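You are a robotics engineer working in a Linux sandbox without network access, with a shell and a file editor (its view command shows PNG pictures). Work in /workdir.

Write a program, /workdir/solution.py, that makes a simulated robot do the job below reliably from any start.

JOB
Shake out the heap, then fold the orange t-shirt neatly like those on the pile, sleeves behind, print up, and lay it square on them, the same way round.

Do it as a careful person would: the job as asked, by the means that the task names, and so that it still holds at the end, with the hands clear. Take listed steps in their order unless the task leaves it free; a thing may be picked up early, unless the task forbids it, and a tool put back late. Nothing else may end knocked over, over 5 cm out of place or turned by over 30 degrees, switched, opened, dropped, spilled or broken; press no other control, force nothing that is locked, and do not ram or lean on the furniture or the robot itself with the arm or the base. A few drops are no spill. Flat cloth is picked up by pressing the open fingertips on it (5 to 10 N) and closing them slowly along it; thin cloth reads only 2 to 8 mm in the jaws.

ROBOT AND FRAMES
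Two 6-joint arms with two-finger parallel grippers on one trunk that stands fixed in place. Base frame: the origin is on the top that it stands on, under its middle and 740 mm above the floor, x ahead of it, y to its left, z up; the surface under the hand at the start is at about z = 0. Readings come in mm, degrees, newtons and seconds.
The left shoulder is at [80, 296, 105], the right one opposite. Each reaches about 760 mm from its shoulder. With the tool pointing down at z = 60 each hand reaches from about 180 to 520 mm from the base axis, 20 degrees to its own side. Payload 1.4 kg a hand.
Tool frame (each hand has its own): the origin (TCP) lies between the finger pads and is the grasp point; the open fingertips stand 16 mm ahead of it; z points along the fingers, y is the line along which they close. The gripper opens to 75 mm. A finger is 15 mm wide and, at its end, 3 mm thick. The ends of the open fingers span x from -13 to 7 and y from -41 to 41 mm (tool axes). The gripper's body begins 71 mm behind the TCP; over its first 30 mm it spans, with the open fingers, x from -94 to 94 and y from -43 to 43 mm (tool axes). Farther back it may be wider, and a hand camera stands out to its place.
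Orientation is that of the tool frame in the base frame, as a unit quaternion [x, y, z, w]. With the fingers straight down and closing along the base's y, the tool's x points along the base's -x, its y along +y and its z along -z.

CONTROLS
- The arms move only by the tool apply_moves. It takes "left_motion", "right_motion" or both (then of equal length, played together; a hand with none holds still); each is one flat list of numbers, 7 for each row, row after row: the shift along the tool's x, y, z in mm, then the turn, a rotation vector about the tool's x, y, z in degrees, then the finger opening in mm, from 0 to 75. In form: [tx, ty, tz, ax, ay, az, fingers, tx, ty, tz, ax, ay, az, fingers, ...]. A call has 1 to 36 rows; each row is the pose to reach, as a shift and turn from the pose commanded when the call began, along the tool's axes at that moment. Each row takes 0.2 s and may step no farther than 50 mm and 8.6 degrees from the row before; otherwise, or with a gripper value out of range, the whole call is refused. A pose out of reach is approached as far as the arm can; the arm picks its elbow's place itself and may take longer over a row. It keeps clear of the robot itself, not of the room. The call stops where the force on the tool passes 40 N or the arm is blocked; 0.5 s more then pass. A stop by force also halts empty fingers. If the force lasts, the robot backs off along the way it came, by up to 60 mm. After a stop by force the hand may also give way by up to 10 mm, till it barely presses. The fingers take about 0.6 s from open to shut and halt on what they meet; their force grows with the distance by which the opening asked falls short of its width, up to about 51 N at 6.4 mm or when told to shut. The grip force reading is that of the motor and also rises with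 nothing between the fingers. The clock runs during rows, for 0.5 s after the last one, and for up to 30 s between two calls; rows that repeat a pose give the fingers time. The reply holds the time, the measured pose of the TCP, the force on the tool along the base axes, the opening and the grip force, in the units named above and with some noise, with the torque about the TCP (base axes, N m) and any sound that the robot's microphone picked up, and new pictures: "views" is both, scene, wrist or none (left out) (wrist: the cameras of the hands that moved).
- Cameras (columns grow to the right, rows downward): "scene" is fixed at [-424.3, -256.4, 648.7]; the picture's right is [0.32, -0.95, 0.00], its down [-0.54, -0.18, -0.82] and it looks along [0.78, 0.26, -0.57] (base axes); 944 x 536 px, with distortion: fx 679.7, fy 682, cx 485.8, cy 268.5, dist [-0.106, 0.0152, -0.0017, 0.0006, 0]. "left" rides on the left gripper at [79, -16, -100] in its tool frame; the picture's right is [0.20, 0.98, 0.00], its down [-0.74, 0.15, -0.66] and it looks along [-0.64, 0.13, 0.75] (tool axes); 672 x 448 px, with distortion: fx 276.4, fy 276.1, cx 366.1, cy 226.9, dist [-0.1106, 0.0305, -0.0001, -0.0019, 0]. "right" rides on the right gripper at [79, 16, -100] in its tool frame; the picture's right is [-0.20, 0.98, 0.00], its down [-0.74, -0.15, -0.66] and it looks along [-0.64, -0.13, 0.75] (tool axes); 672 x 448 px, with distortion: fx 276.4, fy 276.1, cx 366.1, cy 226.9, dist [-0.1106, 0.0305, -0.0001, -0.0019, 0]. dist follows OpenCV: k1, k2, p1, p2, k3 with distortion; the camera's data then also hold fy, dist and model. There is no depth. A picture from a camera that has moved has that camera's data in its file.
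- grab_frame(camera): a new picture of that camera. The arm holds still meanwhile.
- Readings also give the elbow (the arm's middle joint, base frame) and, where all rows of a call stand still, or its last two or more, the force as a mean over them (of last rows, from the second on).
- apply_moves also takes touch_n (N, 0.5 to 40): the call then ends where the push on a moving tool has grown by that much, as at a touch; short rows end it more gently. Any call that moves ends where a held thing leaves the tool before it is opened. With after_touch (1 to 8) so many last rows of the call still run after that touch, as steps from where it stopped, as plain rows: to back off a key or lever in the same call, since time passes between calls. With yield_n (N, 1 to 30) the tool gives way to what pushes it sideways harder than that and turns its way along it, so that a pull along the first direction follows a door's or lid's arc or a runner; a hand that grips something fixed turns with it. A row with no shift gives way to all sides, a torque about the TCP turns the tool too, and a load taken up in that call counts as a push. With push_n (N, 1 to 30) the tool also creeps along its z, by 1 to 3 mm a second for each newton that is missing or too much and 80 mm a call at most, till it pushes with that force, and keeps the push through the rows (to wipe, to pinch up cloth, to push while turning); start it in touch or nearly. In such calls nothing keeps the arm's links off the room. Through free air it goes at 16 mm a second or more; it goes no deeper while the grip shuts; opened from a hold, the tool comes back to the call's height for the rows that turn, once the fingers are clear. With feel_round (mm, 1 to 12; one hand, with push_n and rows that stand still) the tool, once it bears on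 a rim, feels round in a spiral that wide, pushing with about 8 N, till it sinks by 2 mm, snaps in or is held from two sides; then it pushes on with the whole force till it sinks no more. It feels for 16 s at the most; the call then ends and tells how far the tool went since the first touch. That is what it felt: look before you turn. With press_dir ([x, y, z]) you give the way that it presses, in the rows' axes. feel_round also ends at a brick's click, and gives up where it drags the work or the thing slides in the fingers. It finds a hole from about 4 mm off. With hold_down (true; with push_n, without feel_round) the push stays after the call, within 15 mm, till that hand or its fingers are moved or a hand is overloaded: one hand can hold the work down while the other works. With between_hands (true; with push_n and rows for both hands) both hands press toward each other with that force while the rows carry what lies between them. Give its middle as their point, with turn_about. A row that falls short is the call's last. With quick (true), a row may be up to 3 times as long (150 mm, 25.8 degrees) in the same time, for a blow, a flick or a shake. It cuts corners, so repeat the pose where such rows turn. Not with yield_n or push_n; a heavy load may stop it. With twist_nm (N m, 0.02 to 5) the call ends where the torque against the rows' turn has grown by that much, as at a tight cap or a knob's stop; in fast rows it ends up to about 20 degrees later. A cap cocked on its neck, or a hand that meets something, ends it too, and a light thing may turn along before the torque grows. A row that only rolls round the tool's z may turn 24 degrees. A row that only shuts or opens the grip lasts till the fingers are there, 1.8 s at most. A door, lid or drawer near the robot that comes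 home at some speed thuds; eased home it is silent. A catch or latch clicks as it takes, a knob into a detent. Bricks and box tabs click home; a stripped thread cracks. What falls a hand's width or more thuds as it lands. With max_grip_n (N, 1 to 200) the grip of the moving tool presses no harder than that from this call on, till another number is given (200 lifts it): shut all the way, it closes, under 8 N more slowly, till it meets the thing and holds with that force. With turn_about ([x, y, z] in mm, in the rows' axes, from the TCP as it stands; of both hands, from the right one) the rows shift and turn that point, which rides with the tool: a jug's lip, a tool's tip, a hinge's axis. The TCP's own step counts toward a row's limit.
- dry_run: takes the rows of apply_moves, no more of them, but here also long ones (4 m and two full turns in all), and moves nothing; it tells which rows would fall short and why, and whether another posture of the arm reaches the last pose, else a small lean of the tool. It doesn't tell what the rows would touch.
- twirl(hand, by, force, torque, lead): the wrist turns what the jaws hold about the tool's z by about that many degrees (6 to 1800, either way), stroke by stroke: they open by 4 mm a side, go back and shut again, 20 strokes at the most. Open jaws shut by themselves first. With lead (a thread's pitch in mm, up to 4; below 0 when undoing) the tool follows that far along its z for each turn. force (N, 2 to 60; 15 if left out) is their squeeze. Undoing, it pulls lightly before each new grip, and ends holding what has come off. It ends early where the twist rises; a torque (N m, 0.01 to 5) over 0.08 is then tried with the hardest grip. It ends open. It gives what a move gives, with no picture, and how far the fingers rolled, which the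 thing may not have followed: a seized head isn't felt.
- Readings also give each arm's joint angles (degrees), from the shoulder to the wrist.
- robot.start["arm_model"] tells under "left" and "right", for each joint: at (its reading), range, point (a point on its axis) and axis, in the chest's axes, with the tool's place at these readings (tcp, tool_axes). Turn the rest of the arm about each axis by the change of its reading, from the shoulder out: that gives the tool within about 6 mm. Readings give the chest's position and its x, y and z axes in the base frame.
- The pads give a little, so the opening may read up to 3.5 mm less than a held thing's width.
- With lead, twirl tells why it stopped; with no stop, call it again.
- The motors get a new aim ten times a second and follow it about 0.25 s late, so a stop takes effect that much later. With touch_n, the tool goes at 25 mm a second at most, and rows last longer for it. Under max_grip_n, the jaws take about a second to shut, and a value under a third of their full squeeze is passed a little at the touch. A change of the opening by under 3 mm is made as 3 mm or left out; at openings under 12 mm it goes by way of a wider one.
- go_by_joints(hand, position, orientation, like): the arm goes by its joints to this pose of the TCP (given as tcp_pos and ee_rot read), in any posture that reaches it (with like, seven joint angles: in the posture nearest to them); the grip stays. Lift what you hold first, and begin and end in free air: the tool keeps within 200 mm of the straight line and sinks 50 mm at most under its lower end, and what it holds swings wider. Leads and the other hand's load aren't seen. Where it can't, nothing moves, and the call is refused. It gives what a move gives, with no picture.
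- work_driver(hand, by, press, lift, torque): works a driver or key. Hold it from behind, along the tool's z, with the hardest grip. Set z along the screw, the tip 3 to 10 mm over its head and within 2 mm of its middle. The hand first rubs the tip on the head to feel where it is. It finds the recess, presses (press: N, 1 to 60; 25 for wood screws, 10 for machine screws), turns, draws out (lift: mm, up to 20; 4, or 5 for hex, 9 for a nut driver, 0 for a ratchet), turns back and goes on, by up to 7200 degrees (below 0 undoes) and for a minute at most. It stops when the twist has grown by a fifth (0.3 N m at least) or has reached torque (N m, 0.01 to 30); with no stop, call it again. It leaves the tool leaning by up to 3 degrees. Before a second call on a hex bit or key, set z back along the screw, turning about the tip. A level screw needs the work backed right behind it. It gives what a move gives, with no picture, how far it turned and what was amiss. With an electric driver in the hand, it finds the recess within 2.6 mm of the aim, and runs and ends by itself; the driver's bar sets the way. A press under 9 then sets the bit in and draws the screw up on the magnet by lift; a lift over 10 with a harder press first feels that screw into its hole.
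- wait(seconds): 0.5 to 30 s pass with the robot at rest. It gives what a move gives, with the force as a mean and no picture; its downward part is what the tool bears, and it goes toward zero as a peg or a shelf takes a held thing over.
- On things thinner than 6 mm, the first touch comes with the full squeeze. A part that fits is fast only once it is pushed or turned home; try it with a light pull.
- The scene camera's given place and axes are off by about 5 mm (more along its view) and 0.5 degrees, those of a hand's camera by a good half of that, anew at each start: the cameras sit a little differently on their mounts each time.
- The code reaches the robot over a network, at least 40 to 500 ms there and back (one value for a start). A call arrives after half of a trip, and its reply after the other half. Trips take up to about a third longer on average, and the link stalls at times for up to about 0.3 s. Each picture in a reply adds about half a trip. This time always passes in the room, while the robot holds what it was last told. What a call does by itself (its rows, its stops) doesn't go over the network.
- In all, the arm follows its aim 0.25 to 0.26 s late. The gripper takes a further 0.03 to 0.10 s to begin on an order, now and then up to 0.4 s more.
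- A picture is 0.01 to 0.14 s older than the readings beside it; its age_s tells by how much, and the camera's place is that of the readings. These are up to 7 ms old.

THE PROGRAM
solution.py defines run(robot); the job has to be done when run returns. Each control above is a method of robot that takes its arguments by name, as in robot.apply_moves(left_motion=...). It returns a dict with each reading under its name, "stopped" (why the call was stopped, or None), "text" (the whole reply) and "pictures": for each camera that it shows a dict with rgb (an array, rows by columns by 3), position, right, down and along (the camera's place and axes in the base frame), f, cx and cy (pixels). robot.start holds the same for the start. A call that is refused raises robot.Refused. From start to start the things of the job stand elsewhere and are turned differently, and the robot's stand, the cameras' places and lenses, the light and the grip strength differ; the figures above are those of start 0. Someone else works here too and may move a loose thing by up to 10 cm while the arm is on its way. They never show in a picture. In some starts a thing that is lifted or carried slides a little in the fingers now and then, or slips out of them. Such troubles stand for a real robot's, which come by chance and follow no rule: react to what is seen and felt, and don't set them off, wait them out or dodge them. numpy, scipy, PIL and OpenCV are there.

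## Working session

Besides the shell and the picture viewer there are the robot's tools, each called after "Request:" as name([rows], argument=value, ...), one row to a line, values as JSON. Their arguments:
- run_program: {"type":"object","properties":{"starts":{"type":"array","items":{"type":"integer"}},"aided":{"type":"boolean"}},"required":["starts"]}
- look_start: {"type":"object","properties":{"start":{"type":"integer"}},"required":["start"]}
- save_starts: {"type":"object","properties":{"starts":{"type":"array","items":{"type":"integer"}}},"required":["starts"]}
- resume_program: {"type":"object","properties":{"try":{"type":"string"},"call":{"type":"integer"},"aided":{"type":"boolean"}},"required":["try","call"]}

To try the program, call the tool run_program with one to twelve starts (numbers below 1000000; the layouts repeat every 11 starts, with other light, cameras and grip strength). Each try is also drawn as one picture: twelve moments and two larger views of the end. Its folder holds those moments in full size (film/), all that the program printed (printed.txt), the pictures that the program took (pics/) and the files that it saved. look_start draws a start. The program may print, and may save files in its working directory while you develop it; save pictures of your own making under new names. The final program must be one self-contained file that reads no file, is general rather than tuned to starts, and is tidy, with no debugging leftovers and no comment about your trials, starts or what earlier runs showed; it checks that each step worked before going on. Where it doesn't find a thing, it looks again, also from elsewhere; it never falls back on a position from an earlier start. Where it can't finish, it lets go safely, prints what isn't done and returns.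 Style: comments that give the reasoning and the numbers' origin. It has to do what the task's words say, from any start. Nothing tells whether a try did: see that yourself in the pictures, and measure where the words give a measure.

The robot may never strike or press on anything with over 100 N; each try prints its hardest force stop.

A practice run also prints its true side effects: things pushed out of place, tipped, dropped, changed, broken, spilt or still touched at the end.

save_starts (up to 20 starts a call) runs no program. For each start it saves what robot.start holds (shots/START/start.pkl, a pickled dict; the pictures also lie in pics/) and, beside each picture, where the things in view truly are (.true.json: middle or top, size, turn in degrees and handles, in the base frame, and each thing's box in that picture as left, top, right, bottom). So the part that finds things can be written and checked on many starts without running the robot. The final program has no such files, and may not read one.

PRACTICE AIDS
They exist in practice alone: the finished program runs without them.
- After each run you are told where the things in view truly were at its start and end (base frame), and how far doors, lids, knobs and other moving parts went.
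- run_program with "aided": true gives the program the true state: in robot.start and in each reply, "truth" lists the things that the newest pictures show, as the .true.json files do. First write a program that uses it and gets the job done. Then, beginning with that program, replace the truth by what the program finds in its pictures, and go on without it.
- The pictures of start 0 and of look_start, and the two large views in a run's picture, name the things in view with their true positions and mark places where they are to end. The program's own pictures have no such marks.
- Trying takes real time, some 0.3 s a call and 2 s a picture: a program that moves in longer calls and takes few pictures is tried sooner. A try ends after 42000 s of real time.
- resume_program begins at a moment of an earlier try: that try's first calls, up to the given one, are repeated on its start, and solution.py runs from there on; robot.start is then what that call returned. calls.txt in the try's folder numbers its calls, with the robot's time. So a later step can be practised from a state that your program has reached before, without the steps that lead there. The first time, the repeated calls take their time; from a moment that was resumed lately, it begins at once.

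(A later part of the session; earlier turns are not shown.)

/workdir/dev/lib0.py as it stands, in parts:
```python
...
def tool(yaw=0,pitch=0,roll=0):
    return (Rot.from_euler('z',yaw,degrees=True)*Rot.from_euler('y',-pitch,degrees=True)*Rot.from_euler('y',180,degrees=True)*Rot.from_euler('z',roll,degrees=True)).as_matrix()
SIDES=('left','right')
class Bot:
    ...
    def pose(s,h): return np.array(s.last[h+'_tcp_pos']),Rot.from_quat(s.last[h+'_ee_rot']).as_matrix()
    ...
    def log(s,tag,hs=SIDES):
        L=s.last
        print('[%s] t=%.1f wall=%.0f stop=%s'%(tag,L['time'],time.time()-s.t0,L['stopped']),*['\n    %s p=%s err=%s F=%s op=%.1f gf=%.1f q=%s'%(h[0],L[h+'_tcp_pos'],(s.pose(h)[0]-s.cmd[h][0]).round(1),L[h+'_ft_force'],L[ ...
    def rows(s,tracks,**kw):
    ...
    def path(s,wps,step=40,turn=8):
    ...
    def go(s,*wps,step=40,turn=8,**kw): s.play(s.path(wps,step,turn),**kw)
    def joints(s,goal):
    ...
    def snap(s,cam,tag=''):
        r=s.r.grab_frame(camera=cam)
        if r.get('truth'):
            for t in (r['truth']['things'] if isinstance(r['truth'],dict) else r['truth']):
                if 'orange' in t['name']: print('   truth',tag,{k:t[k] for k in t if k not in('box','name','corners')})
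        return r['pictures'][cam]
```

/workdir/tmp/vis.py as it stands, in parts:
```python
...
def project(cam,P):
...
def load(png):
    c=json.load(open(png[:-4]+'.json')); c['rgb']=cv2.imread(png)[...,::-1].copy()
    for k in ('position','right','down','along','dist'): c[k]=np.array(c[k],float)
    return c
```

View /workdir/tmp/a.png

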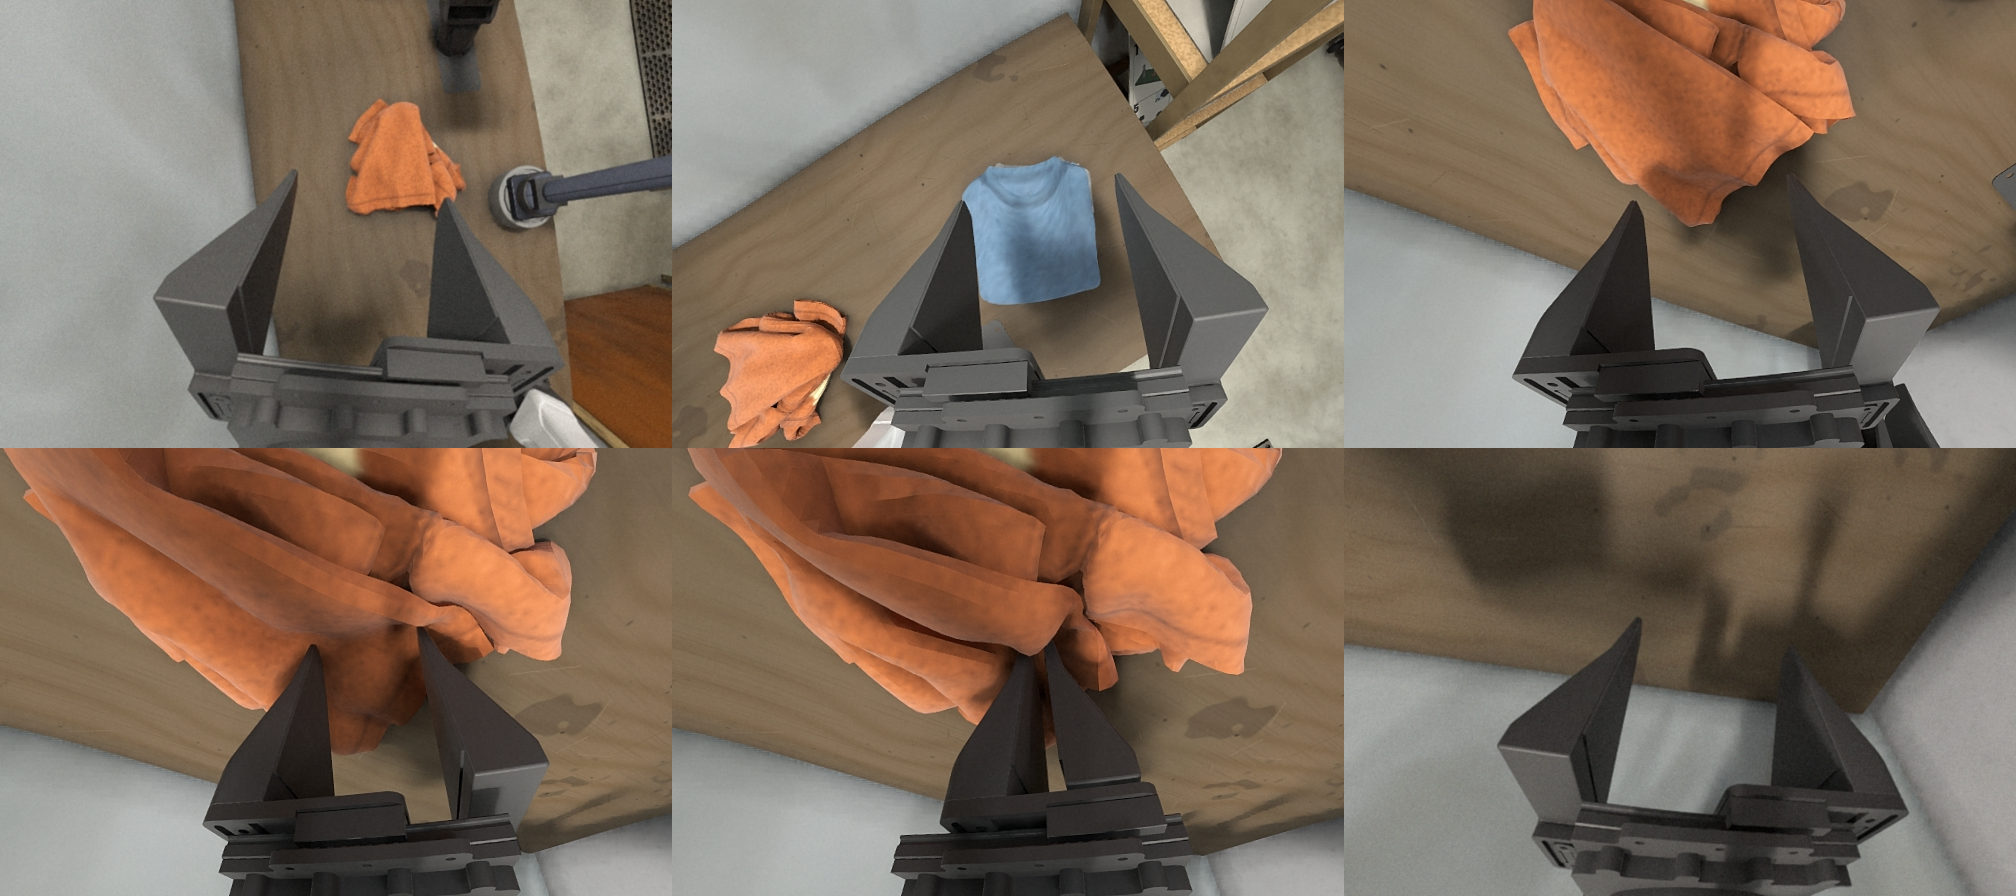

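```bash
cd /workdir/tmp; python3 -c "
from vis import *
t=json.load(open('../shots/0/pics/000_scene.true.json'))['things'][0]
out=[]
for f,box in (('../runs/003_start0/pics/003_left.png',(320,70,500,250)),('../shots/0/pics/000_scene.png',(420,300,620,500)),('../shots/11/pics/000_scene.png',(410,300,610,500))):
    c=load(f); im=c['rgb'][box[1]:box[3],box[0]:box[2],::-1]; s=660/im.shape[0]; im=cv2.resize(im,(660,660),interpolation=cv2.INTER_CUBIC)
    for n,p in zip(['h0','h1','s0','s1','n'],t['own_corners']+[t['neck']]):
        u=((project(c,p)-box[:2])*s).astype(int); cv2.circle(im,tuple(map(int,u)),4,(255,0,0),-1); cv2.putText(im,n,tuple(map(int,u)),0,.7,(255,0,0),2)
    out.append(im)
cv2.imwrite('a.png',np.hstack(out))
"
```

```text
(no output)
```

View /workdir/tmp/a.png

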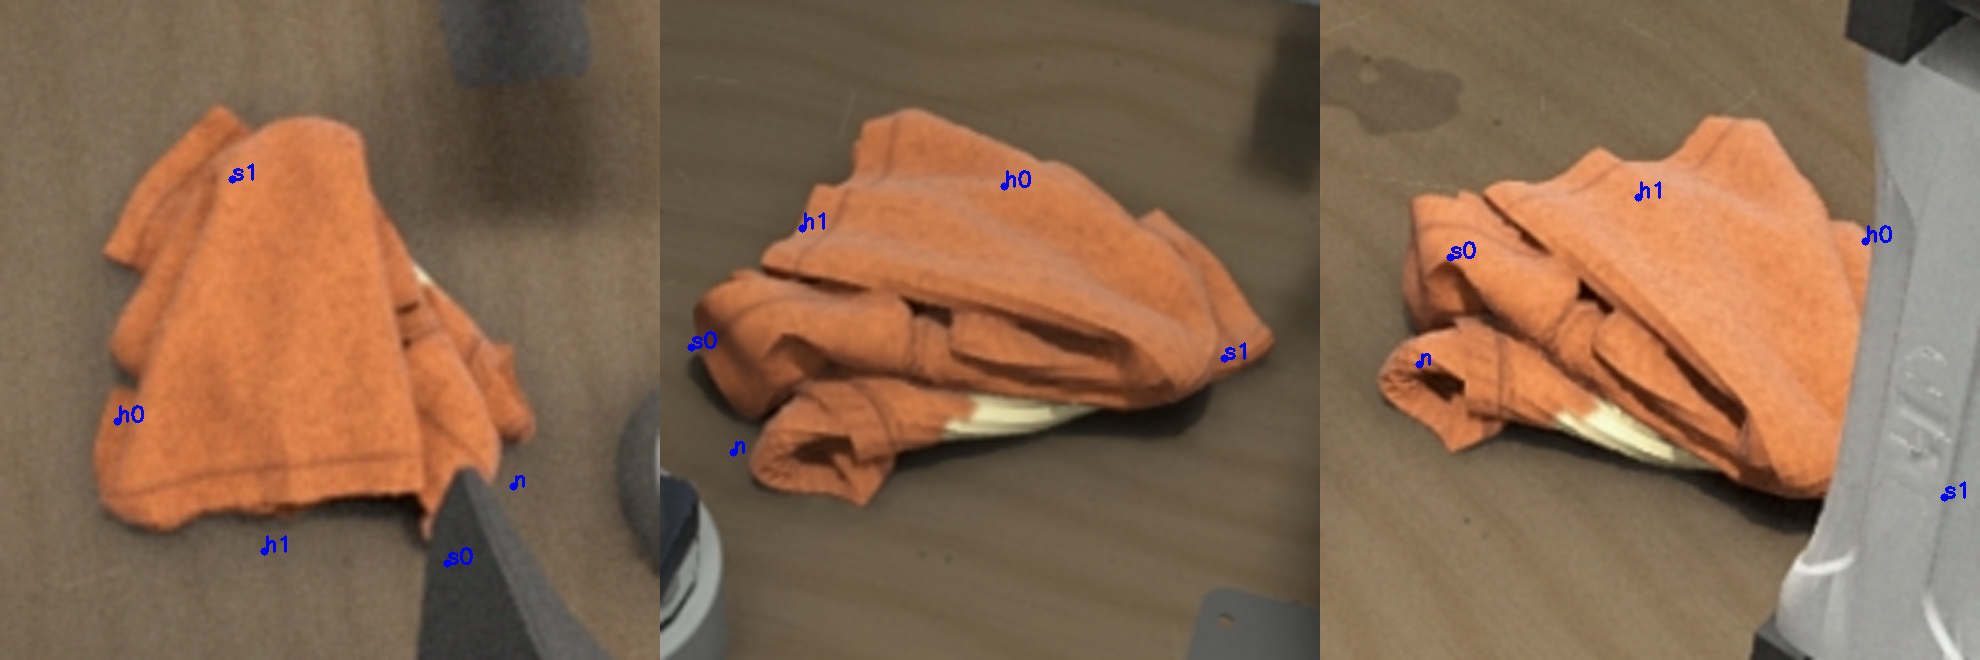

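```bash
cd /workdir; cat > dev/lib1.py <<'EOF'

BASE={'left':np.array([60.,300]),'right':np.array([60.,-300])}
SG={'left':1,'right':-1}
OTHER={'left':'right','right':'left'}
def head(h,p): d=np.array(p[:2])-BASE[h]; return np.degrees(np.arctan2(d[1],d[0]))
def at(h,p,pitch=0,roll=0,o=None): return (np.array(p,float),tool(head(h,p),pitch,roll),o)
VIEW={'left':[36,2,68,85,54,115],'right':[36,2,68,85,54,115]}
HOME=[-10,-10,100,75,90,0]
def shirt(r):
    for t in r.get('truth') or []:
        if 'orange' in t['name']: return t
def pinch(b,h,xy,roll=0,o=45,z0=90,push=6):
    b.go({h:at(h,[*xy,z0],0,roll,o)},{h:at(h,[*xy,20],0,roll,o)}); b.log('down',[h])
    p,R=b.cmd[h]
    tr=[(p+[0,0,0.0],R,o)]*3+[(p+[0,0,-.3*k],R,o*(1-k/6)) for k in range(1,7)]+[(p+[0,0,-1.8],R,0)]*2
    b.rows({h:tr},push_n=push); b.log('pinch',[h]); print(b.last['text'].split('chest axes')[1][55:])
    b.cmd[h]=(b.pose(h)[0],R)
def shake(b,hs,amp=110,n=2):
    tr={h:[(b.cmd[h][0]+[0,0,-amp*d],b.cmd[h][1],0) for d in [1,0]*n+[0]] for h in hs}
    b.rows(tr,quick=True); b.log('shake',hs)
def pics(b,tag,*cams):
    for c in cams: b.snap(c,tag)
EOF
cat > dev/e2.py <<'EOF'
def hang_lay(b,h,roll=0):
    s=SG[h]
    p=b.cmd[h][0]
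    b.go({h:at(h,[p[0],p[1],120],5,roll)},{h:at(h,[250,0,350],60,0)},{h:at(h,[260,-s*100,540],90,0)}); b.log('lift',[h])
    shake(b,[h]); pics(b,'hang','scene',OTHER[h])
    b.go({h:at(h,[260,-s*180,440],80,0)},{h:at(h,[260,s*50,200],35,0)},{h:at(h,[260,s*270,40],0,0)}); b.log('lay',[h])
    b.go({h:(None,None,40)},{h:at(h,[260,s*300,120],0,0,75)})
    b.joints({h:VIEW[h]}); b.log('view',[h]); pics(b,'laid',h,'scene')
def run(robot):
    b=Bot(robot); t=shirt(robot.start); C=np.array(t['own_corners']); cen=np.array(t['centre'])
    lay={188:'A',171:'B',169:'C',172:'D'}[int(cen[0])]; print(lay)
    def inw(p,d=12): v=cen[:2]-p[:2]; return p[:2]+d*v/np.linalg.norm(v)
    if lay=='A':
        pinch(b,'left',inw(C[2])); pics(b,'l','left')
        b.go({'left':at('left',[200,90,50])})
        t=shirt(b.r.grab_frame(camera='scene')); C=np.array(t['own_corners']); cen=np.array(t['centre'])
        pinch(b,'right',inw(C[3])); pics(b,'r','right')
        b.go({h:at(h,[230,SG[h]*140,130],10) for h in SIDES},{h:at(h,[250,SG[h]*160,430],70) for h in SIDES}); b.log('up')
        shake(b,SIDES); pics(b,'hang','scene','left')
        b.go({h:([250,SG[h]*260,430],) for h in SIDES},touch_n=4); b.log('stretch'); pics(b,'stretch','scene')
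        shake(b,SIDES); pics(b,'hang','scene','left')
        w=(b.cmd['left'][0][1]-b.cmd['right'][0][1])/2-5
        b.go({h:at(h,[200,SG[h]*w,400],65) for h in SIDES},{h:at(h,[200,SG[h]*w,280],45) for h in SIDES},{h:at(h,[390,SG[h]*w,40],30) for h in SIDES}); b.log('lay')
        b.go({h:(None,None,40) for h in SIDES},{h:at(h,[300,SG[h]*300,130],10,0,75) for h in SIDES})
        b.joints({'left':VIEW['left']}); pics(b,'laid','left','scene')
        return
    b.joints({'left':[20,-20,80,85,90,0]})
    if lay=='B':
        pinch(b,'right',cen[:2]); hang_lay(b,'right')
        t=shirt(b.r.grab_frame(camera='scene')); C=np.array(t['own_corners']); cen=np.array(t['centre'])
        b.joints({'right':[20,-20,80,85,90,0]})
        pinch(b,'left',inw(C[np.argmax(C[:,1])])); hang_lay(b,'left')
    if lay=='C':
        pinch(b,'right',inw(C[0])); hang_lay(b,'right')
    if lay=='D':
        pinch(b,'right',inw(C[3])); hang_lay(b,'right')
EOF
cat dev/lib0.py dev/lib1.py dev/e2.py > solution.py
```

```text
(no output)
```

Request:
run_program(starts=[0,2,5,6], aided=true)

```text
start 0: the program ran to its end; ended at 35 s after 22 calls; force stops 0; side effects: none; picture: runs/004_start0/film.png
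truly, at the start (base frame, mm): small orange t-shirt middle [188.0, -86.0, 22.0], its own corners (two of the hem, then the upper outer ends) [[276.0, -80.0, 2.0], [216.0, -10.0, 10.0], [134.0, 6.0, 15.0], [207.0, -190.0, 1.0]], the middle of its top edge [96.0, -26.0, 7.0], 23% lying open; folded blue t-shirt middle [179.0, -508.0, 30.0], turned -112.0 degrees; folded grey t-shirt middle [178.0, -517.0, 10.0], turned -115.0 degrees
truly, at the end (base frame, mm): small orange t-shirt middle [247.0, 190.0, 21.0], its own corners (two of the hem, then the upper outer ends) [[245.0, 291.0, 14.0], [344.0, 220.0, 12.0], [148.0, 264.0, 11.0], [251.0, 168.0, 1.0]], the middle of its top edge [179.0, 264.0, 11.0], 24% lying open
[ 35 -30  79  62  88   0] 
    r p=[248.9, -167.9, 428.3] err=[-1.1 -7.9 -1.7] F=[1.1, -1.4, -2.7] op=0.0 gf=35.6 q=[ 48 -28  73  67 110   8]
   truth hang {'centre': [271.0, 129.0, 343.0], 'top_z': 463.0, 'own_corners': [[350.0, 195.0, 291.0], [290.0, 187.0, 409.0], [270.0, 155.0, 396.0], [272.0, 98.0, 120.0]], 'lies_open': 0.12, 'neck': [284.0, 177.0, 314.0]}
   truth hang {'centre': [274.0, 124.0, 344.0], 'top_z': 463.0, 'own_corners': [[348.0, 198.0, 292.0], [290.0, 187.0, 409.0], [270.0, 155.0, 396.0], [287.0, 77.0, 123.0]], 'lies_open': 0.12, 'neck': [285.0, 176.0, 313.0]}
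[stretch] t=26.3 wall=416 stop=None 
    l p=[253.7, 262.1, 415.1] err=[  3.7   2.1 -14.9] F=[0.2, -2.0, -2.5] op=5.6 gf=5.3 q=[-29 -24  68  89  31 -37] 
    r p=[239.2, -269.4, 437.4] err=[-10.8  -9.4   7.4] F=[1.6, 1.1, -2.3] op=0.0 gf=35.0 q=[-31 -28  65  84  38 -28]
   truth stretch {'centre': [272.0, 221.0, 352.0], 'top_z': 470.0, 'own_corners': [[346.0, 291.0, 297.0], [290.0, 282.0, 414.0], [270.0, 249.0, 403.0], [279.0, 177.0, 130.0]], 'lies_open': 0.12, 'neck': [284.0, 270.0, 321.0]}
[shake] t=28.4 wall=446 stop=None 
    l p=[252.4, 260.8, 415.0] err=[  2.4   0.8 -15. ] F=[0.6, -0.5, -1.3] op=5.6 gf=5.8 q=[-29 -25  68  88  32 -37] 
    r p=[237.8, -267.7, 438.8] err=[-12.2  -7.7   8.8] F=[0.0, 0.3, -1.5] op=0.0 gf=35.9 q=[-31 -28  64  85  38 -28]
   truth hang {'centre': [268.0, 222.0, 351.0], 'top_z': 471.0, 'own_corners': [[348.0, 283.0, 296.0], [289.0, 281.0, 414.0], [269.0, 248.0, 403.0], [268.0, 186.0, 128.0]], 'lies_open': 0.12, 'neck': [283.0, 267.0, 320.0]}
   truth hang {'centre': [270.0, 221.0, 351.0], 'top_z': 470.0, 'own_corners': [[344.0, 291.0, 297.0], [288.0, 281.0, 414.0], [269.0, 248.0, 403.0], [281.0, 181.0, 129.0]], 'lies_open': 0.12, 'neck': [281.0, 273.0, 323.0]}
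[lay] t=30.0 wall=474 stop=None 
    l p=[219.3, 257.6, 397.2] err=[-170.7    2.6  357.2] F=[-0.7, 0.8, 1.0] op=5.6 gf=5.6 q=[-21 -36  77  82  49 -21] 
    r p=[200.9, -258.1, 410.5] err=[-189.1   -3.1  370.5] F=[0.4, -0.7, 1.9] op=0.0 gf=35.3 q=[ 11 -38  72  80  84  -3]
   truth laid {'centre': [247.0, 190.0, 21.0], 'top_z': 71.0, 'own_corners': [[245.0, 291.0, 14.0], [344.0, 220.0, 12.0], [148.0, 264.0, 11.0], [251.0, 168.0, 1.0]], 'lies_open': 0.24, 'neck': [179.0, 264.0, 11.0]}
   truth laid {'centre': [247.0, 190.0, 21.0], 'top_z': 71.0, 'own_corners': [[245.0, 291.0, 14.0], [344.0, 220.0, 12.0], [148.0, 264.0, 11.0], [251.0, 168.0, 1.0]], 'lies_open': 0.24, 'neck': [179.0, 264.0, 11.0]}

start 2: the program ran to its end; ended at 51 s after 25 calls; force stops 0; side effects: none; picture: runs/004_start2/film.png
truly, at the start (base frame, mm): small orange t-shirt middle [171.0, -87.0, 22.0], its own corners (two of the hem, then the upper outer ends) [[167.0, 1.0, 2.0], [95.0, -57.0, 10.0], [78.0, -138.0, 15.0], [275.0, -70.0, 1.0]], the middle of its top edge [109.0, -178.0, 7.0], 24% lying open; folded blue t-shirt middle [134.0, -521.0, 30.0], turned -76.0 degrees; folded grey t-shirt middle [141.0, -522.0, 10.0], turned -79.0 degrees
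truly, at the end (base frame, mm): small orange t-shirt middle [285.0, 45.0, 15.0], its own corners (two of the hem, then the upper outer ends) [[218.0, 15.0, 2.0], [284.0, -150.0, 8.0], [299.0, -84.0, 3.0], [255.0, 255.0, 12.0]], the middle of its top edge [264.0, 81.0, 2.0], 42% lying open; folded blue t-shirt middle [134.0, -521.0, 30.0], turned -76.0 degrees; folded grey t-shirt middle [141.0, -522.0, 10.0], turned -79.0 degrees
pen': 0.11, 'neck': [366.0, 88.0, 260.0]}
[lay] t=18.9 wall=328 stop=None 
    r p=[262.5, -267.1, 32.0] err=[ 2.5  2.9 -8. ] F=[0.6, 0.4, 1.4] op=3.4 gf=52.2 q=[  9  -2 128  53  89   0]
[view] t=23.4 wall=355 stop=None 
    r p=[254.0, -2.2, 340.1] err=[ 0.2 -3.6 -9.1] F=[1.0, -0.4, 1.0] op=75.1 gf=0.1 q=[ 36   0  72  83  54 114]
   truth laid {'centre': [255.0, -141.0, 18.0], 'top_z': 56.0, 'own_corners': [[200.0, -109.0, 17.0], [237.0, -166.0, 5.0], [241.0, -106.0, 4.0], [161.0, -6.0, 5.0]], 'lies_open': 0.33, 'neck': [376.0, -84.0, 2.0]}
   truth laid {'centre': [255.0, -141.0, 18.0], 'top_z': 56.0, 'own_corners': [[200.0, -109.0, 17.0], [237.0, -166.0, 5.0], [241.0, -106.0, 4.0], [161.0, -6.0, 5.0]], 'lies_open': 0.33, 'neck': [376.0, -84.0, 2.0]}
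[down] t=30.4 wall=371 stop=None 
    l p=[168.8, -14.7, 24.6] err=[0.9 1.1 4.6] F=[0.1, 0.0, 0.3] op=44.5 gf=0.1 q=[71 26 96 58 90  0]
[pinch] t=34.5 wall=421 stop=None 
    l p=[167.4, -15.0, 21.1] err=[-0.5  0.8  2.9] F=[0.3, -0.7, 9.4] op=3.1 gf=42.8 q=[71 26 97 57 90  0]

[lift] t=38.5 wall=473 stop=None 
    l p=[260.2, -96.8, 522.4] err=[  0.2   3.2 -17.6] F=[-1.1, 1.3, -3.5] op=3.1 gf=41.5 q=[63  8 41 42 90  0]
[shake] t=40.7 wall=507 stop=None 
    l p=[258.0, -93.7, 528.2] err=[ -2.    6.3 -11.8] F=[0.1, 0.7, -0.8] op=3.1 gf=41.1 q=[63  7 42 41 89  0]
   truth hang {'centre': [266.0, -117.0, 316.0], 'top_z': 545.0, 'own_corners': [[278.0, -45.0, 271.0], [247.0, -155.0, 113.0], [246.0, -95.0, 138.0], [261.0, -113.0, 517.0]], 'lies_open': 0.12, 'neck': [331.0, -78.0, 343.0]}
   truth hang {'centre': [265.0, -119.0, 315.0], 'top_z': 545.0, 'own_corners': [[270.0, -40.0, 272.0], [243.0, -157.0, 114.0], [248.0, -96.0, 138.0], [261.0, -113.0, 517.0]], 'lies_open': 0.12, 'neck': [328.0, -93.0, 340.0]}
[lay] t=45.7 wall=571 stop=None 
    l p=[264.0, 268.1, 29.6] err=[  4.   -1.9 -10.4] F=[-0.6, 0.5, 0.6] op=3.1 gf=40.9 q=[  9  -1 128  53  90   0]
[view] t=50.2 wall=595 stop=None 
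    l p=[254.0, 2.5, 336.3] err=[  0.1   3.9 -12.9] F=[-1.0, 1.7, -2.6] op=74.8 gf=0.0 q=[ 35   0  73  82  54 114]
   truth laid {'centre': [285.0, 45.0, 15.0], 'top_z': 44.0, 'own_corners': [[218.0, 15.0, 2.0], [284.0, -150.0, 8.0], [299.0, -84.0, 3.0], [255.0, 255.0, 12.0]], 'lies_open': 0.42, 'neck': [264.0, 81.0, 2.0]}
   truth laid {'centre': [285.0, 45.0, 15.0], 'top_z': 44.0, 'own_corners': [[218.0, 15.0, 2.0], [284.0, -150.0, 8.0], [299.0, -84.0, 3.0], [255.0, 255.0, 12.0]], 'lies_open': 0.42, 'neck': [264.0, 81.0, 2.0]}

start 5: the program ran to its end; ended at 27 s after 12 calls; force stops 0; side effects: none; picture: runs/004_start5/film.png
truly, at the start (base frame, mm): small orange t-shirt middle [169.0, -89.0, 22.0], its own corners (two of the hem, then the upper outer ends) [[147.0, -4.0, 2.0], [89.0, -75.0, 10.0], [89.0, -159.0, 15.0], [268.0, -50.0, 1.0]], the middle of its top edge [128.0, -191.0, 7.0], 24% lying open; folded blue t-shirt middle [220.0, -482.0, 30.0], turned -88.0 degrees; folded grey t-shirt middle [227.0, -488.0, 10.0], turned -90.0 degrees
truly, at the end (base frame, mm): small orange t-shirt middle [253.0, -127.0, 19.0], its own corners (two of the hem, then the upper outer ends) [[172.0, -184.0, 17.0], [187.0, -204.0, 2.0], [275.0, -50.0, 1.0], [196.0, -17.0, 6.0]], the middle of its top edge [321.0, 2.0, 16.0], 28% lying open
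C
[down] t=5.1 wall=21 stop=None 
    r p=[149.0, -13.2, 29.5] err=[-1.   2.4  9.5] F=[-0.6, 0.4, 10.1] op=45.2 gf=0.0 q=[ 73  19 105  56  90   1]
[pinch] t=9.2 wall=118 stop=None 
    r p=[153.0, -15.3, 29.2] err=[ 3.   0.3 11. ] F=[-0.4, 0.5, 6.4] op=2.2 gf=58.1 q=[ 72  18 105  56  91   0]

[lift] t=13.5 wall=182 stop=None 
    r p=[257.0, 99.2, 520.9] err=[ -3.   -0.8 -19.1] F=[1.1, 0.9, 2.2] op=2.0 gf=58.3 q=[64  8 41 42 91  0]
[shake] t=15.9 wall=211 stop=None 
    r p=[257.5, 102.8, 514.2] err=[ -2.5   2.8 -25.8] F=[-1.0, -2.3, -3.8] op=2.0 gf=57.8 q=[64  9 42 42 91  0]
   truth hang {'centre': [275.0, 124.0, 328.0], 'top_z': 504.0, 'own_corners': [[210.0, 158.0, 408.0], [209.0, 65.0, 331.0], [290.0, 78.0, 165.0], [317.0, 213.0, 227.0]], 'lies_open': 0.12, 'neck': [273.0, 137.0, 193.0]}
   truth hang {'centre': [275.0, 119.0, 328.0], 'top_z': 504.0, 'own_corners': [[211.0, 159.0, 408.0], [206.0, 65.0, 333.0], [288.0, 66.0, 166.0], [302.0, 189.0, 220.0]], 'lies_open': 0.12, 'neck': [274.0, 129.0, 193.0]}
[lay] t=21.7 wall=288 stop=None 
    r p=[256.7, -266.7, 28.8] err=[ -3.3   3.3 -11.2] F=[-1.8, 0.8, 0.8] op=2.0 gf=58.3 q=[  9  -2 129  52  89   0]
[view] t=26.5 wall=318 stop=None 
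    r p=[251.4, 0.5, 334.4] err=[ -2.4  -1.  -14.8] F=[-2.0, -1.1, -3.5] op=75.0 gf=0.1 q=[ 36  -1  75  81  54 116]
   truth laid {'centre': [253.0, -127.0, 19.0], 'top_z': 60.0, 'own_corners': [[172.0, -184.0, 17.0], [187.0, -204.0, 2.0], [275.0, -50.0, 1.0], [196.0, -17.0, 6.0]], 'lies_open': 0.28, 'neck': [321.0, 2.0, 16.0]}
   truth laid {'centre': [253.0, -127.0, 19.0], 'top_z': 60.0, 'own_corners': [[172.0, -184.0, 17.0], [187.0, -204.0, 2.0], [275.0, -50.0, 1.0], [196.0, -17.0, 6.0]], 'lies_open': 0.28, 'neck': [321.0, 2.0, 16.0]}

start 6: the program ran to its end; ended at 28 s after 12 calls; force stops 0; side effects: none; picture: runs/004_start6/film.png
truly, at the start (base frame, mm): small orange t-shirt middle [172.0, -86.0, 22.0], its own corners (two of the hem, then the upper outer ends) [[186.0, 2.0, 2.0], [104.0, -41.0, 10.0], [71.0, -118.0, 15.0], [278.0, -89.0, 1.0]], the middle of its top edge [95.0, -163.0, 7.0], 24% lying open; folded blue t-shirt middle [151.0, -509.0, 30.0], turned -91.0 degrees; folded grey t-shirt middle [157.0, -516.0, 10.0], turned -93.0 degrees
truly, at the end (base frame, mm): small orange t-shirt middle [259.0, -173.0, 19.0], its own corners (two of the hem, then the upper outer ends) [[234.0, -49.0, 11.0], [191.0, -100.0, 2.0], [291.0, -126.0, 1.0], [271.0, -263.0, 1.0]], the middle of its top edge [334.0, -118.0, 21.0], 23% lying open
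D
[down] t=4.4 wall=18 stop=None 
    r p=[267.1, -87.5, 23.3] err=[1.1 1.2 3.3] F=[-0.4, -0.4, 1.9] op=45.1 gf=0.2 q=[ 46  19 106  55  90   0]
[pinch] t=8.6 wall=120 stop=None 
    r p=[264.4, -86.5, 20.8] err=[-1.6  2.2  2.6] F=[-1.3, 0.9, 7.7] op=2.8 gf=59.8 q=[ 46  19 107  54  89   0]
1.0]]
[lift] t=13.0 wall=191 stop=None 
    r p=[262.6, 97.1, 526.6] err=[  2.6  -2.9 -13.4] F=[1.0, 0.3, 2.3] op=2.8 gf=60.1 q=[63 10 38 43 90  0]
[shake] t=15.5 wall=224 stop=None 
    r p=[263.2, 92.4, 532.1] err=[ 3.2 -7.6 -7.9] F=[-1.3, 0.0, -2.0] op=2.8 gf=59.9 q=[62 10 37 44 89  0]
   truth hang {'centre': [279.0, 110.0, 419.0], 'top_z': 541.0, 'own_corners': [[228.0, 156.0, 317.0], [267.0, 125.0, 338.0], [286.0, 46.0, 287.0], [281.0, 110.0, 531.0]], 'lies_open': 0.13, 'neck': [341.0, 59.0, 341.0]}
   truth hang {'centre': [276.0, 110.0, 419.0], 'top_z': 541.0, 'own_corners': [[226.0, 160.0, 318.0], [263.0, 127.0, 338.0], [269.0, 53.0, 286.0], [281.0, 110.0, 531.0]], 'lies_open': 0.13, 'neck': [331.0, 54.0, 339.0]}
[lay] t=21.4 wall=307 stop=None 
    r p=[263.6, -268.0, 31.1] err=[ 3.6  2.  -8.9] F=[0.1, 0.0, 0.4] op=2.8 gf=59.8 q=[  8  -1 128  53  89   0]
[view] t=26.4 wall=338 stop=None 
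    r p=[253.5, -0.7, 336.9] err=[ -0.3  -2.2 -12.1] F=[2.1, 0.6, 3.0] op=74.5 gf=0.0 q=[ 36   0  73  82  54 115]
   truth laid {'centre': [259.0, -173.0, 19.0], 'top_z': 54.0, 'own_corners': [[234.0, -49.0, 11.0], [191.0, -100.0, 2.0], [291.0, -126.0, 1.0], [271.0, -263.0, 1.0]], 'lies_open': 0.23, 'neck': [334.0, -118.0, 21.0]}
   truth laid {'centre': [259.0, -173.0, 19.0], 'top_z': 54.0, 'own_corners': [[234.0, -49.0, 11.0], [191.0, -100.0, 2.0], [291.0, -126.0, 1.0], [271.0, -263.0, 1.0]], 'lies_open': 0.23, 'neck': [334.0, -118.0, 21.0]}
```

```bash
cd /workdir/runs; ls -la --time-style=full-iso . */solution.py */film.png
```

```text
-rw-r--r-- 1 agent agent 1050231 1970-01-01 00:00:00.000000000 +0000 003_start0/film.png
-rw-r--r-- 1 agent agent    6255 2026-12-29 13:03:48.989748315 +0000 003_start0/solution.py
-rw-r--r-- 1 agent agent 1213783 1970-01-01 00:00:00.000000000 +0000 004_start0/film.png
-rw-r--r-- 1 agent agent    8608 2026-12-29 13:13:32.333480113 +0000 004_start0/solution.py
-rw-r--r-- 1 agent agent 1375733 1970-01-01 00:00:00.000000000 +0000 004_start2/film.png
-rw-r--r-- 1 agent agent    8608 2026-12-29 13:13:30.203648838 +0000 004_start2/solution.py
-rw-r--r-- 1 agent agent 1113840 1970-01-01 00:00:00.000000000 +0000 004_start5/film.png
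-rw-r--r-- 1 agent agent    8608 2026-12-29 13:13:33.724968852 +0000 004_start5/solution.py
-rw-r--r-- 1 agent agent 1132579 1970-01-01 00:00:00.000000000 +0000 004_start6/film.png
-rw-r--r-- 1 agent agent    8608 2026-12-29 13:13:32.994818405 +0000 004_start6/solution.py

.:
total 32
drwxr-xr-x 8 agent agent 4096 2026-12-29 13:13:33.721033849 +0000 .
drwxr-xr-x 8 agent agent 4096 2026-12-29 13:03:27.393174710 +0000 ..
drwxr-xr-x 3 agent agent 4096 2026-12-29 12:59:34.565071535 +0000 002_start12
drwxr-xr-x 4 agent agent 4096 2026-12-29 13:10:12.809042872 +0000 003_start0
drwxr-xr-x 4 agent agent 4096 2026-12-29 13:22:29.405009792 +0000 004_start0
drwxr-xr-x 4 agent agent 4096 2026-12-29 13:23:45.145006391 +0000 004_start2
drwxr-xr-x 4 agent agent 4096 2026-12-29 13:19:09.305018778 +0000 004_start5
drwxr-xr-x 4 agent agent 4096 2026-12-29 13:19:26.605018001 +0000 004_start6
```

```bash
cd /workdir; cat > tmp/mont.py <<'EOF'
import sys,glob,cv2,numpy as np,os
# mont.py out cols width files...
out=sys.argv[1]; cols=int(sys.argv[2]); W=int(sys.argv[3]); ims=[]
fs=sys.argv[4:]
H=None
for f in fs:
    im=cv2.imread(f)
    if H is None: H=int(W*im.shape[0]/im.shape[1])
    s=min(W/im.shape[1],H/im.shape[0]); im=cv2.resize(im,None,fx=s,fy=s,interpolation=cv2.INTER_AREA if s<1 else cv2.INTER_CUBIC)
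    c=np.zeros((H,W,3),np.uint8); c[:min(H,im.shape[0]),:min(W,im.shape[1])]=im[:H,:W]
    parts=f.split('/'); run=[p for p in parts if '_start' in p]
    cv2.putText(c,(run[0].replace('start','') if run else '')+' '+os.path.basename(f)[:-4],(3,14),0,.5,(0,255,255),1); ims.append(c)
while len(ims)%cols: ims.append(np.zeros_like(ims[0]))
cv2.imwrite(out,np.vstack([np.hstack(ims[i:i+cols]) for i in range(0,len(ims),cols)]))
EOF
head -c 2500 runs/004_start0/printed.txt; python3 tmp/mont.py tmp/a.png 4 500 $(ls runs/004_start[256]/pics/*.png | grep -v 000_); python3 tmp/mont.py tmp/b.png 4 500 $(ls runs/004_start0/pics/*.png | grep -v 000_)
```

```text
A
[down] t=3.0 wall=12 stop=None 
    l p=[138.9, -6.0, 23.1] err=[-1.2 -1.7  3.1] F=[0.1, 1.5, 0.1] op=45.1 gf=0.1 q=[ 76  22 101  56  90   0]
[pinch] t=11.3 wall=195 stop=None 
    l p=[136.9, -6.2, 20.1] err=[-3.2 -1.9  1.9] F=[-0.2, -0.9, 7.0] op=6.2 gf=8.5 q=[ 76  22 102  55  89   0]

   truth l {'centre': [185.0, -85.0, 20.0], 'top_z': 58.0, 'own_corners': [[277.0, -77.0, 2.0], [207.0, -13.0, 2.0], [149.0, 4.0, 0.0], [207.0, -190.0, 1.0]], 'lies_open': 0.23, 'neck': [98.0, -25.0, 6.0]}
[down] t=15.0 wall=257 stop=None 
    r p=[211.5, -130.9, 97.6] err=[ 19.1 -24.1  77.6] F=[1.7, 1.2, 0.7] op=49.8 gf=0.0 q=[ 47   0 111  69  90   2]
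[pinch] t=15.9 wall=268 stop=None 
    r p=[211.4, -130.4, 96.4] err=[ 19.  -23.6  78.2] F=[0.3, 0.9, 0.9] op=44.8 gf=0.0 q=[ 48   0 111  69  90   2]

   truth r {'centre': [234.0, -2.0, 24.0], 'top_z': 75.0, 'own_corners': [[318.0, -37.0, 2.0], [272.0, 73.0, 2.0], [211.0, 99.0, 17.0], [188.0, -118.0, 1.0]], 'lies_open': 0.24, 'neck': [178.0, 84.0, 6.0]}
[up] t=19.2 wall=321 stop=None 
    l p=[251.5, 163.0, 414.4] err=[  1.5   3.  -15.6] F=[-0.4, -1.2, 2.1] op=5.6 gf=6.0 q=[ 34 -30  78  64  88  -1] 
    r p=[244.6, -164.8, 426.3] err=[-5.4 -4.8 -3.7] F=[1.1, -1.2, -0.4] op=0.0 gf=36.0 q=[ 50 -28  73  68 111   9]
[shake] t=21.0 wall=347 stop=None 
    l p=[252.4, 160.3, 414.8] err=[  2.4   0.3 -15.2] F=[0.8, 1.0, -1.9] op=5.6 gf=6.5 q=[ 35 -30  79  62  88   0] 
    r p=[248.9, -167.9, 428.3] err=[-1.1 -7.9 -1.7] F=[1.1, -1.4, -2.7] op=0.0 gf=35.6 q=[ 48 -28  73  67 110   8]
   truth hang {'centre': [271.0, 129.0, 343.0], 'top_z': 463.0, 'own_corners': [[350.0, 195.0, 291.0], [290.0, 187.0, 409.0], [270.0, 155.0, 396.0], [272.0, 98.0, 120.0]], 'lies_open': 0.12, 'neck': [284.0, 177.0, 314.0]}
   truth hang {'centre': [274.0, 124.0, 344.0], 'top_z': 463.0, 'own_corners': [[348.0, 198.0, 292.0], [290.0, 187.0, 409.0], [270.0, 155.0, 396.0], [287.0, 77.0, 123.0]], 'lies_open': 0.12, 'neck': [285.0, 176.0, 313.0]}
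[stretch] t=26.3 wall=416 stop=None 
    l p=[253.7, 262.1, 415.1] err=[  3.7   2.1 -14.9] F=[0.2, -2.0, -2.5] op=5.6 gf=5.3 q=[-29 -24  68  89  31 -37] 
    r p=[239.2, -269.4, 437.4] err=[-10.8  -9.4   7.4] F=[1.6, 1.1, -2.3] op=0.0 gf=35.0 q=[-31 -28  65  84  38 -28]
   truth stretch {'centre': [272.0, 221.0, 352.0], 'top_z': 470.0, 'own_corners': [[346.0, 291.0, 297.0], [290.0, 282.0, 414.0], [270.0, 249.0, 403.0], [279.0, 177.0, 130.0]], 'lies_open': 0.12, 'neck': [284.0, 270.0, 321.0]}
[shake] t=28.4 wall=446 st
```

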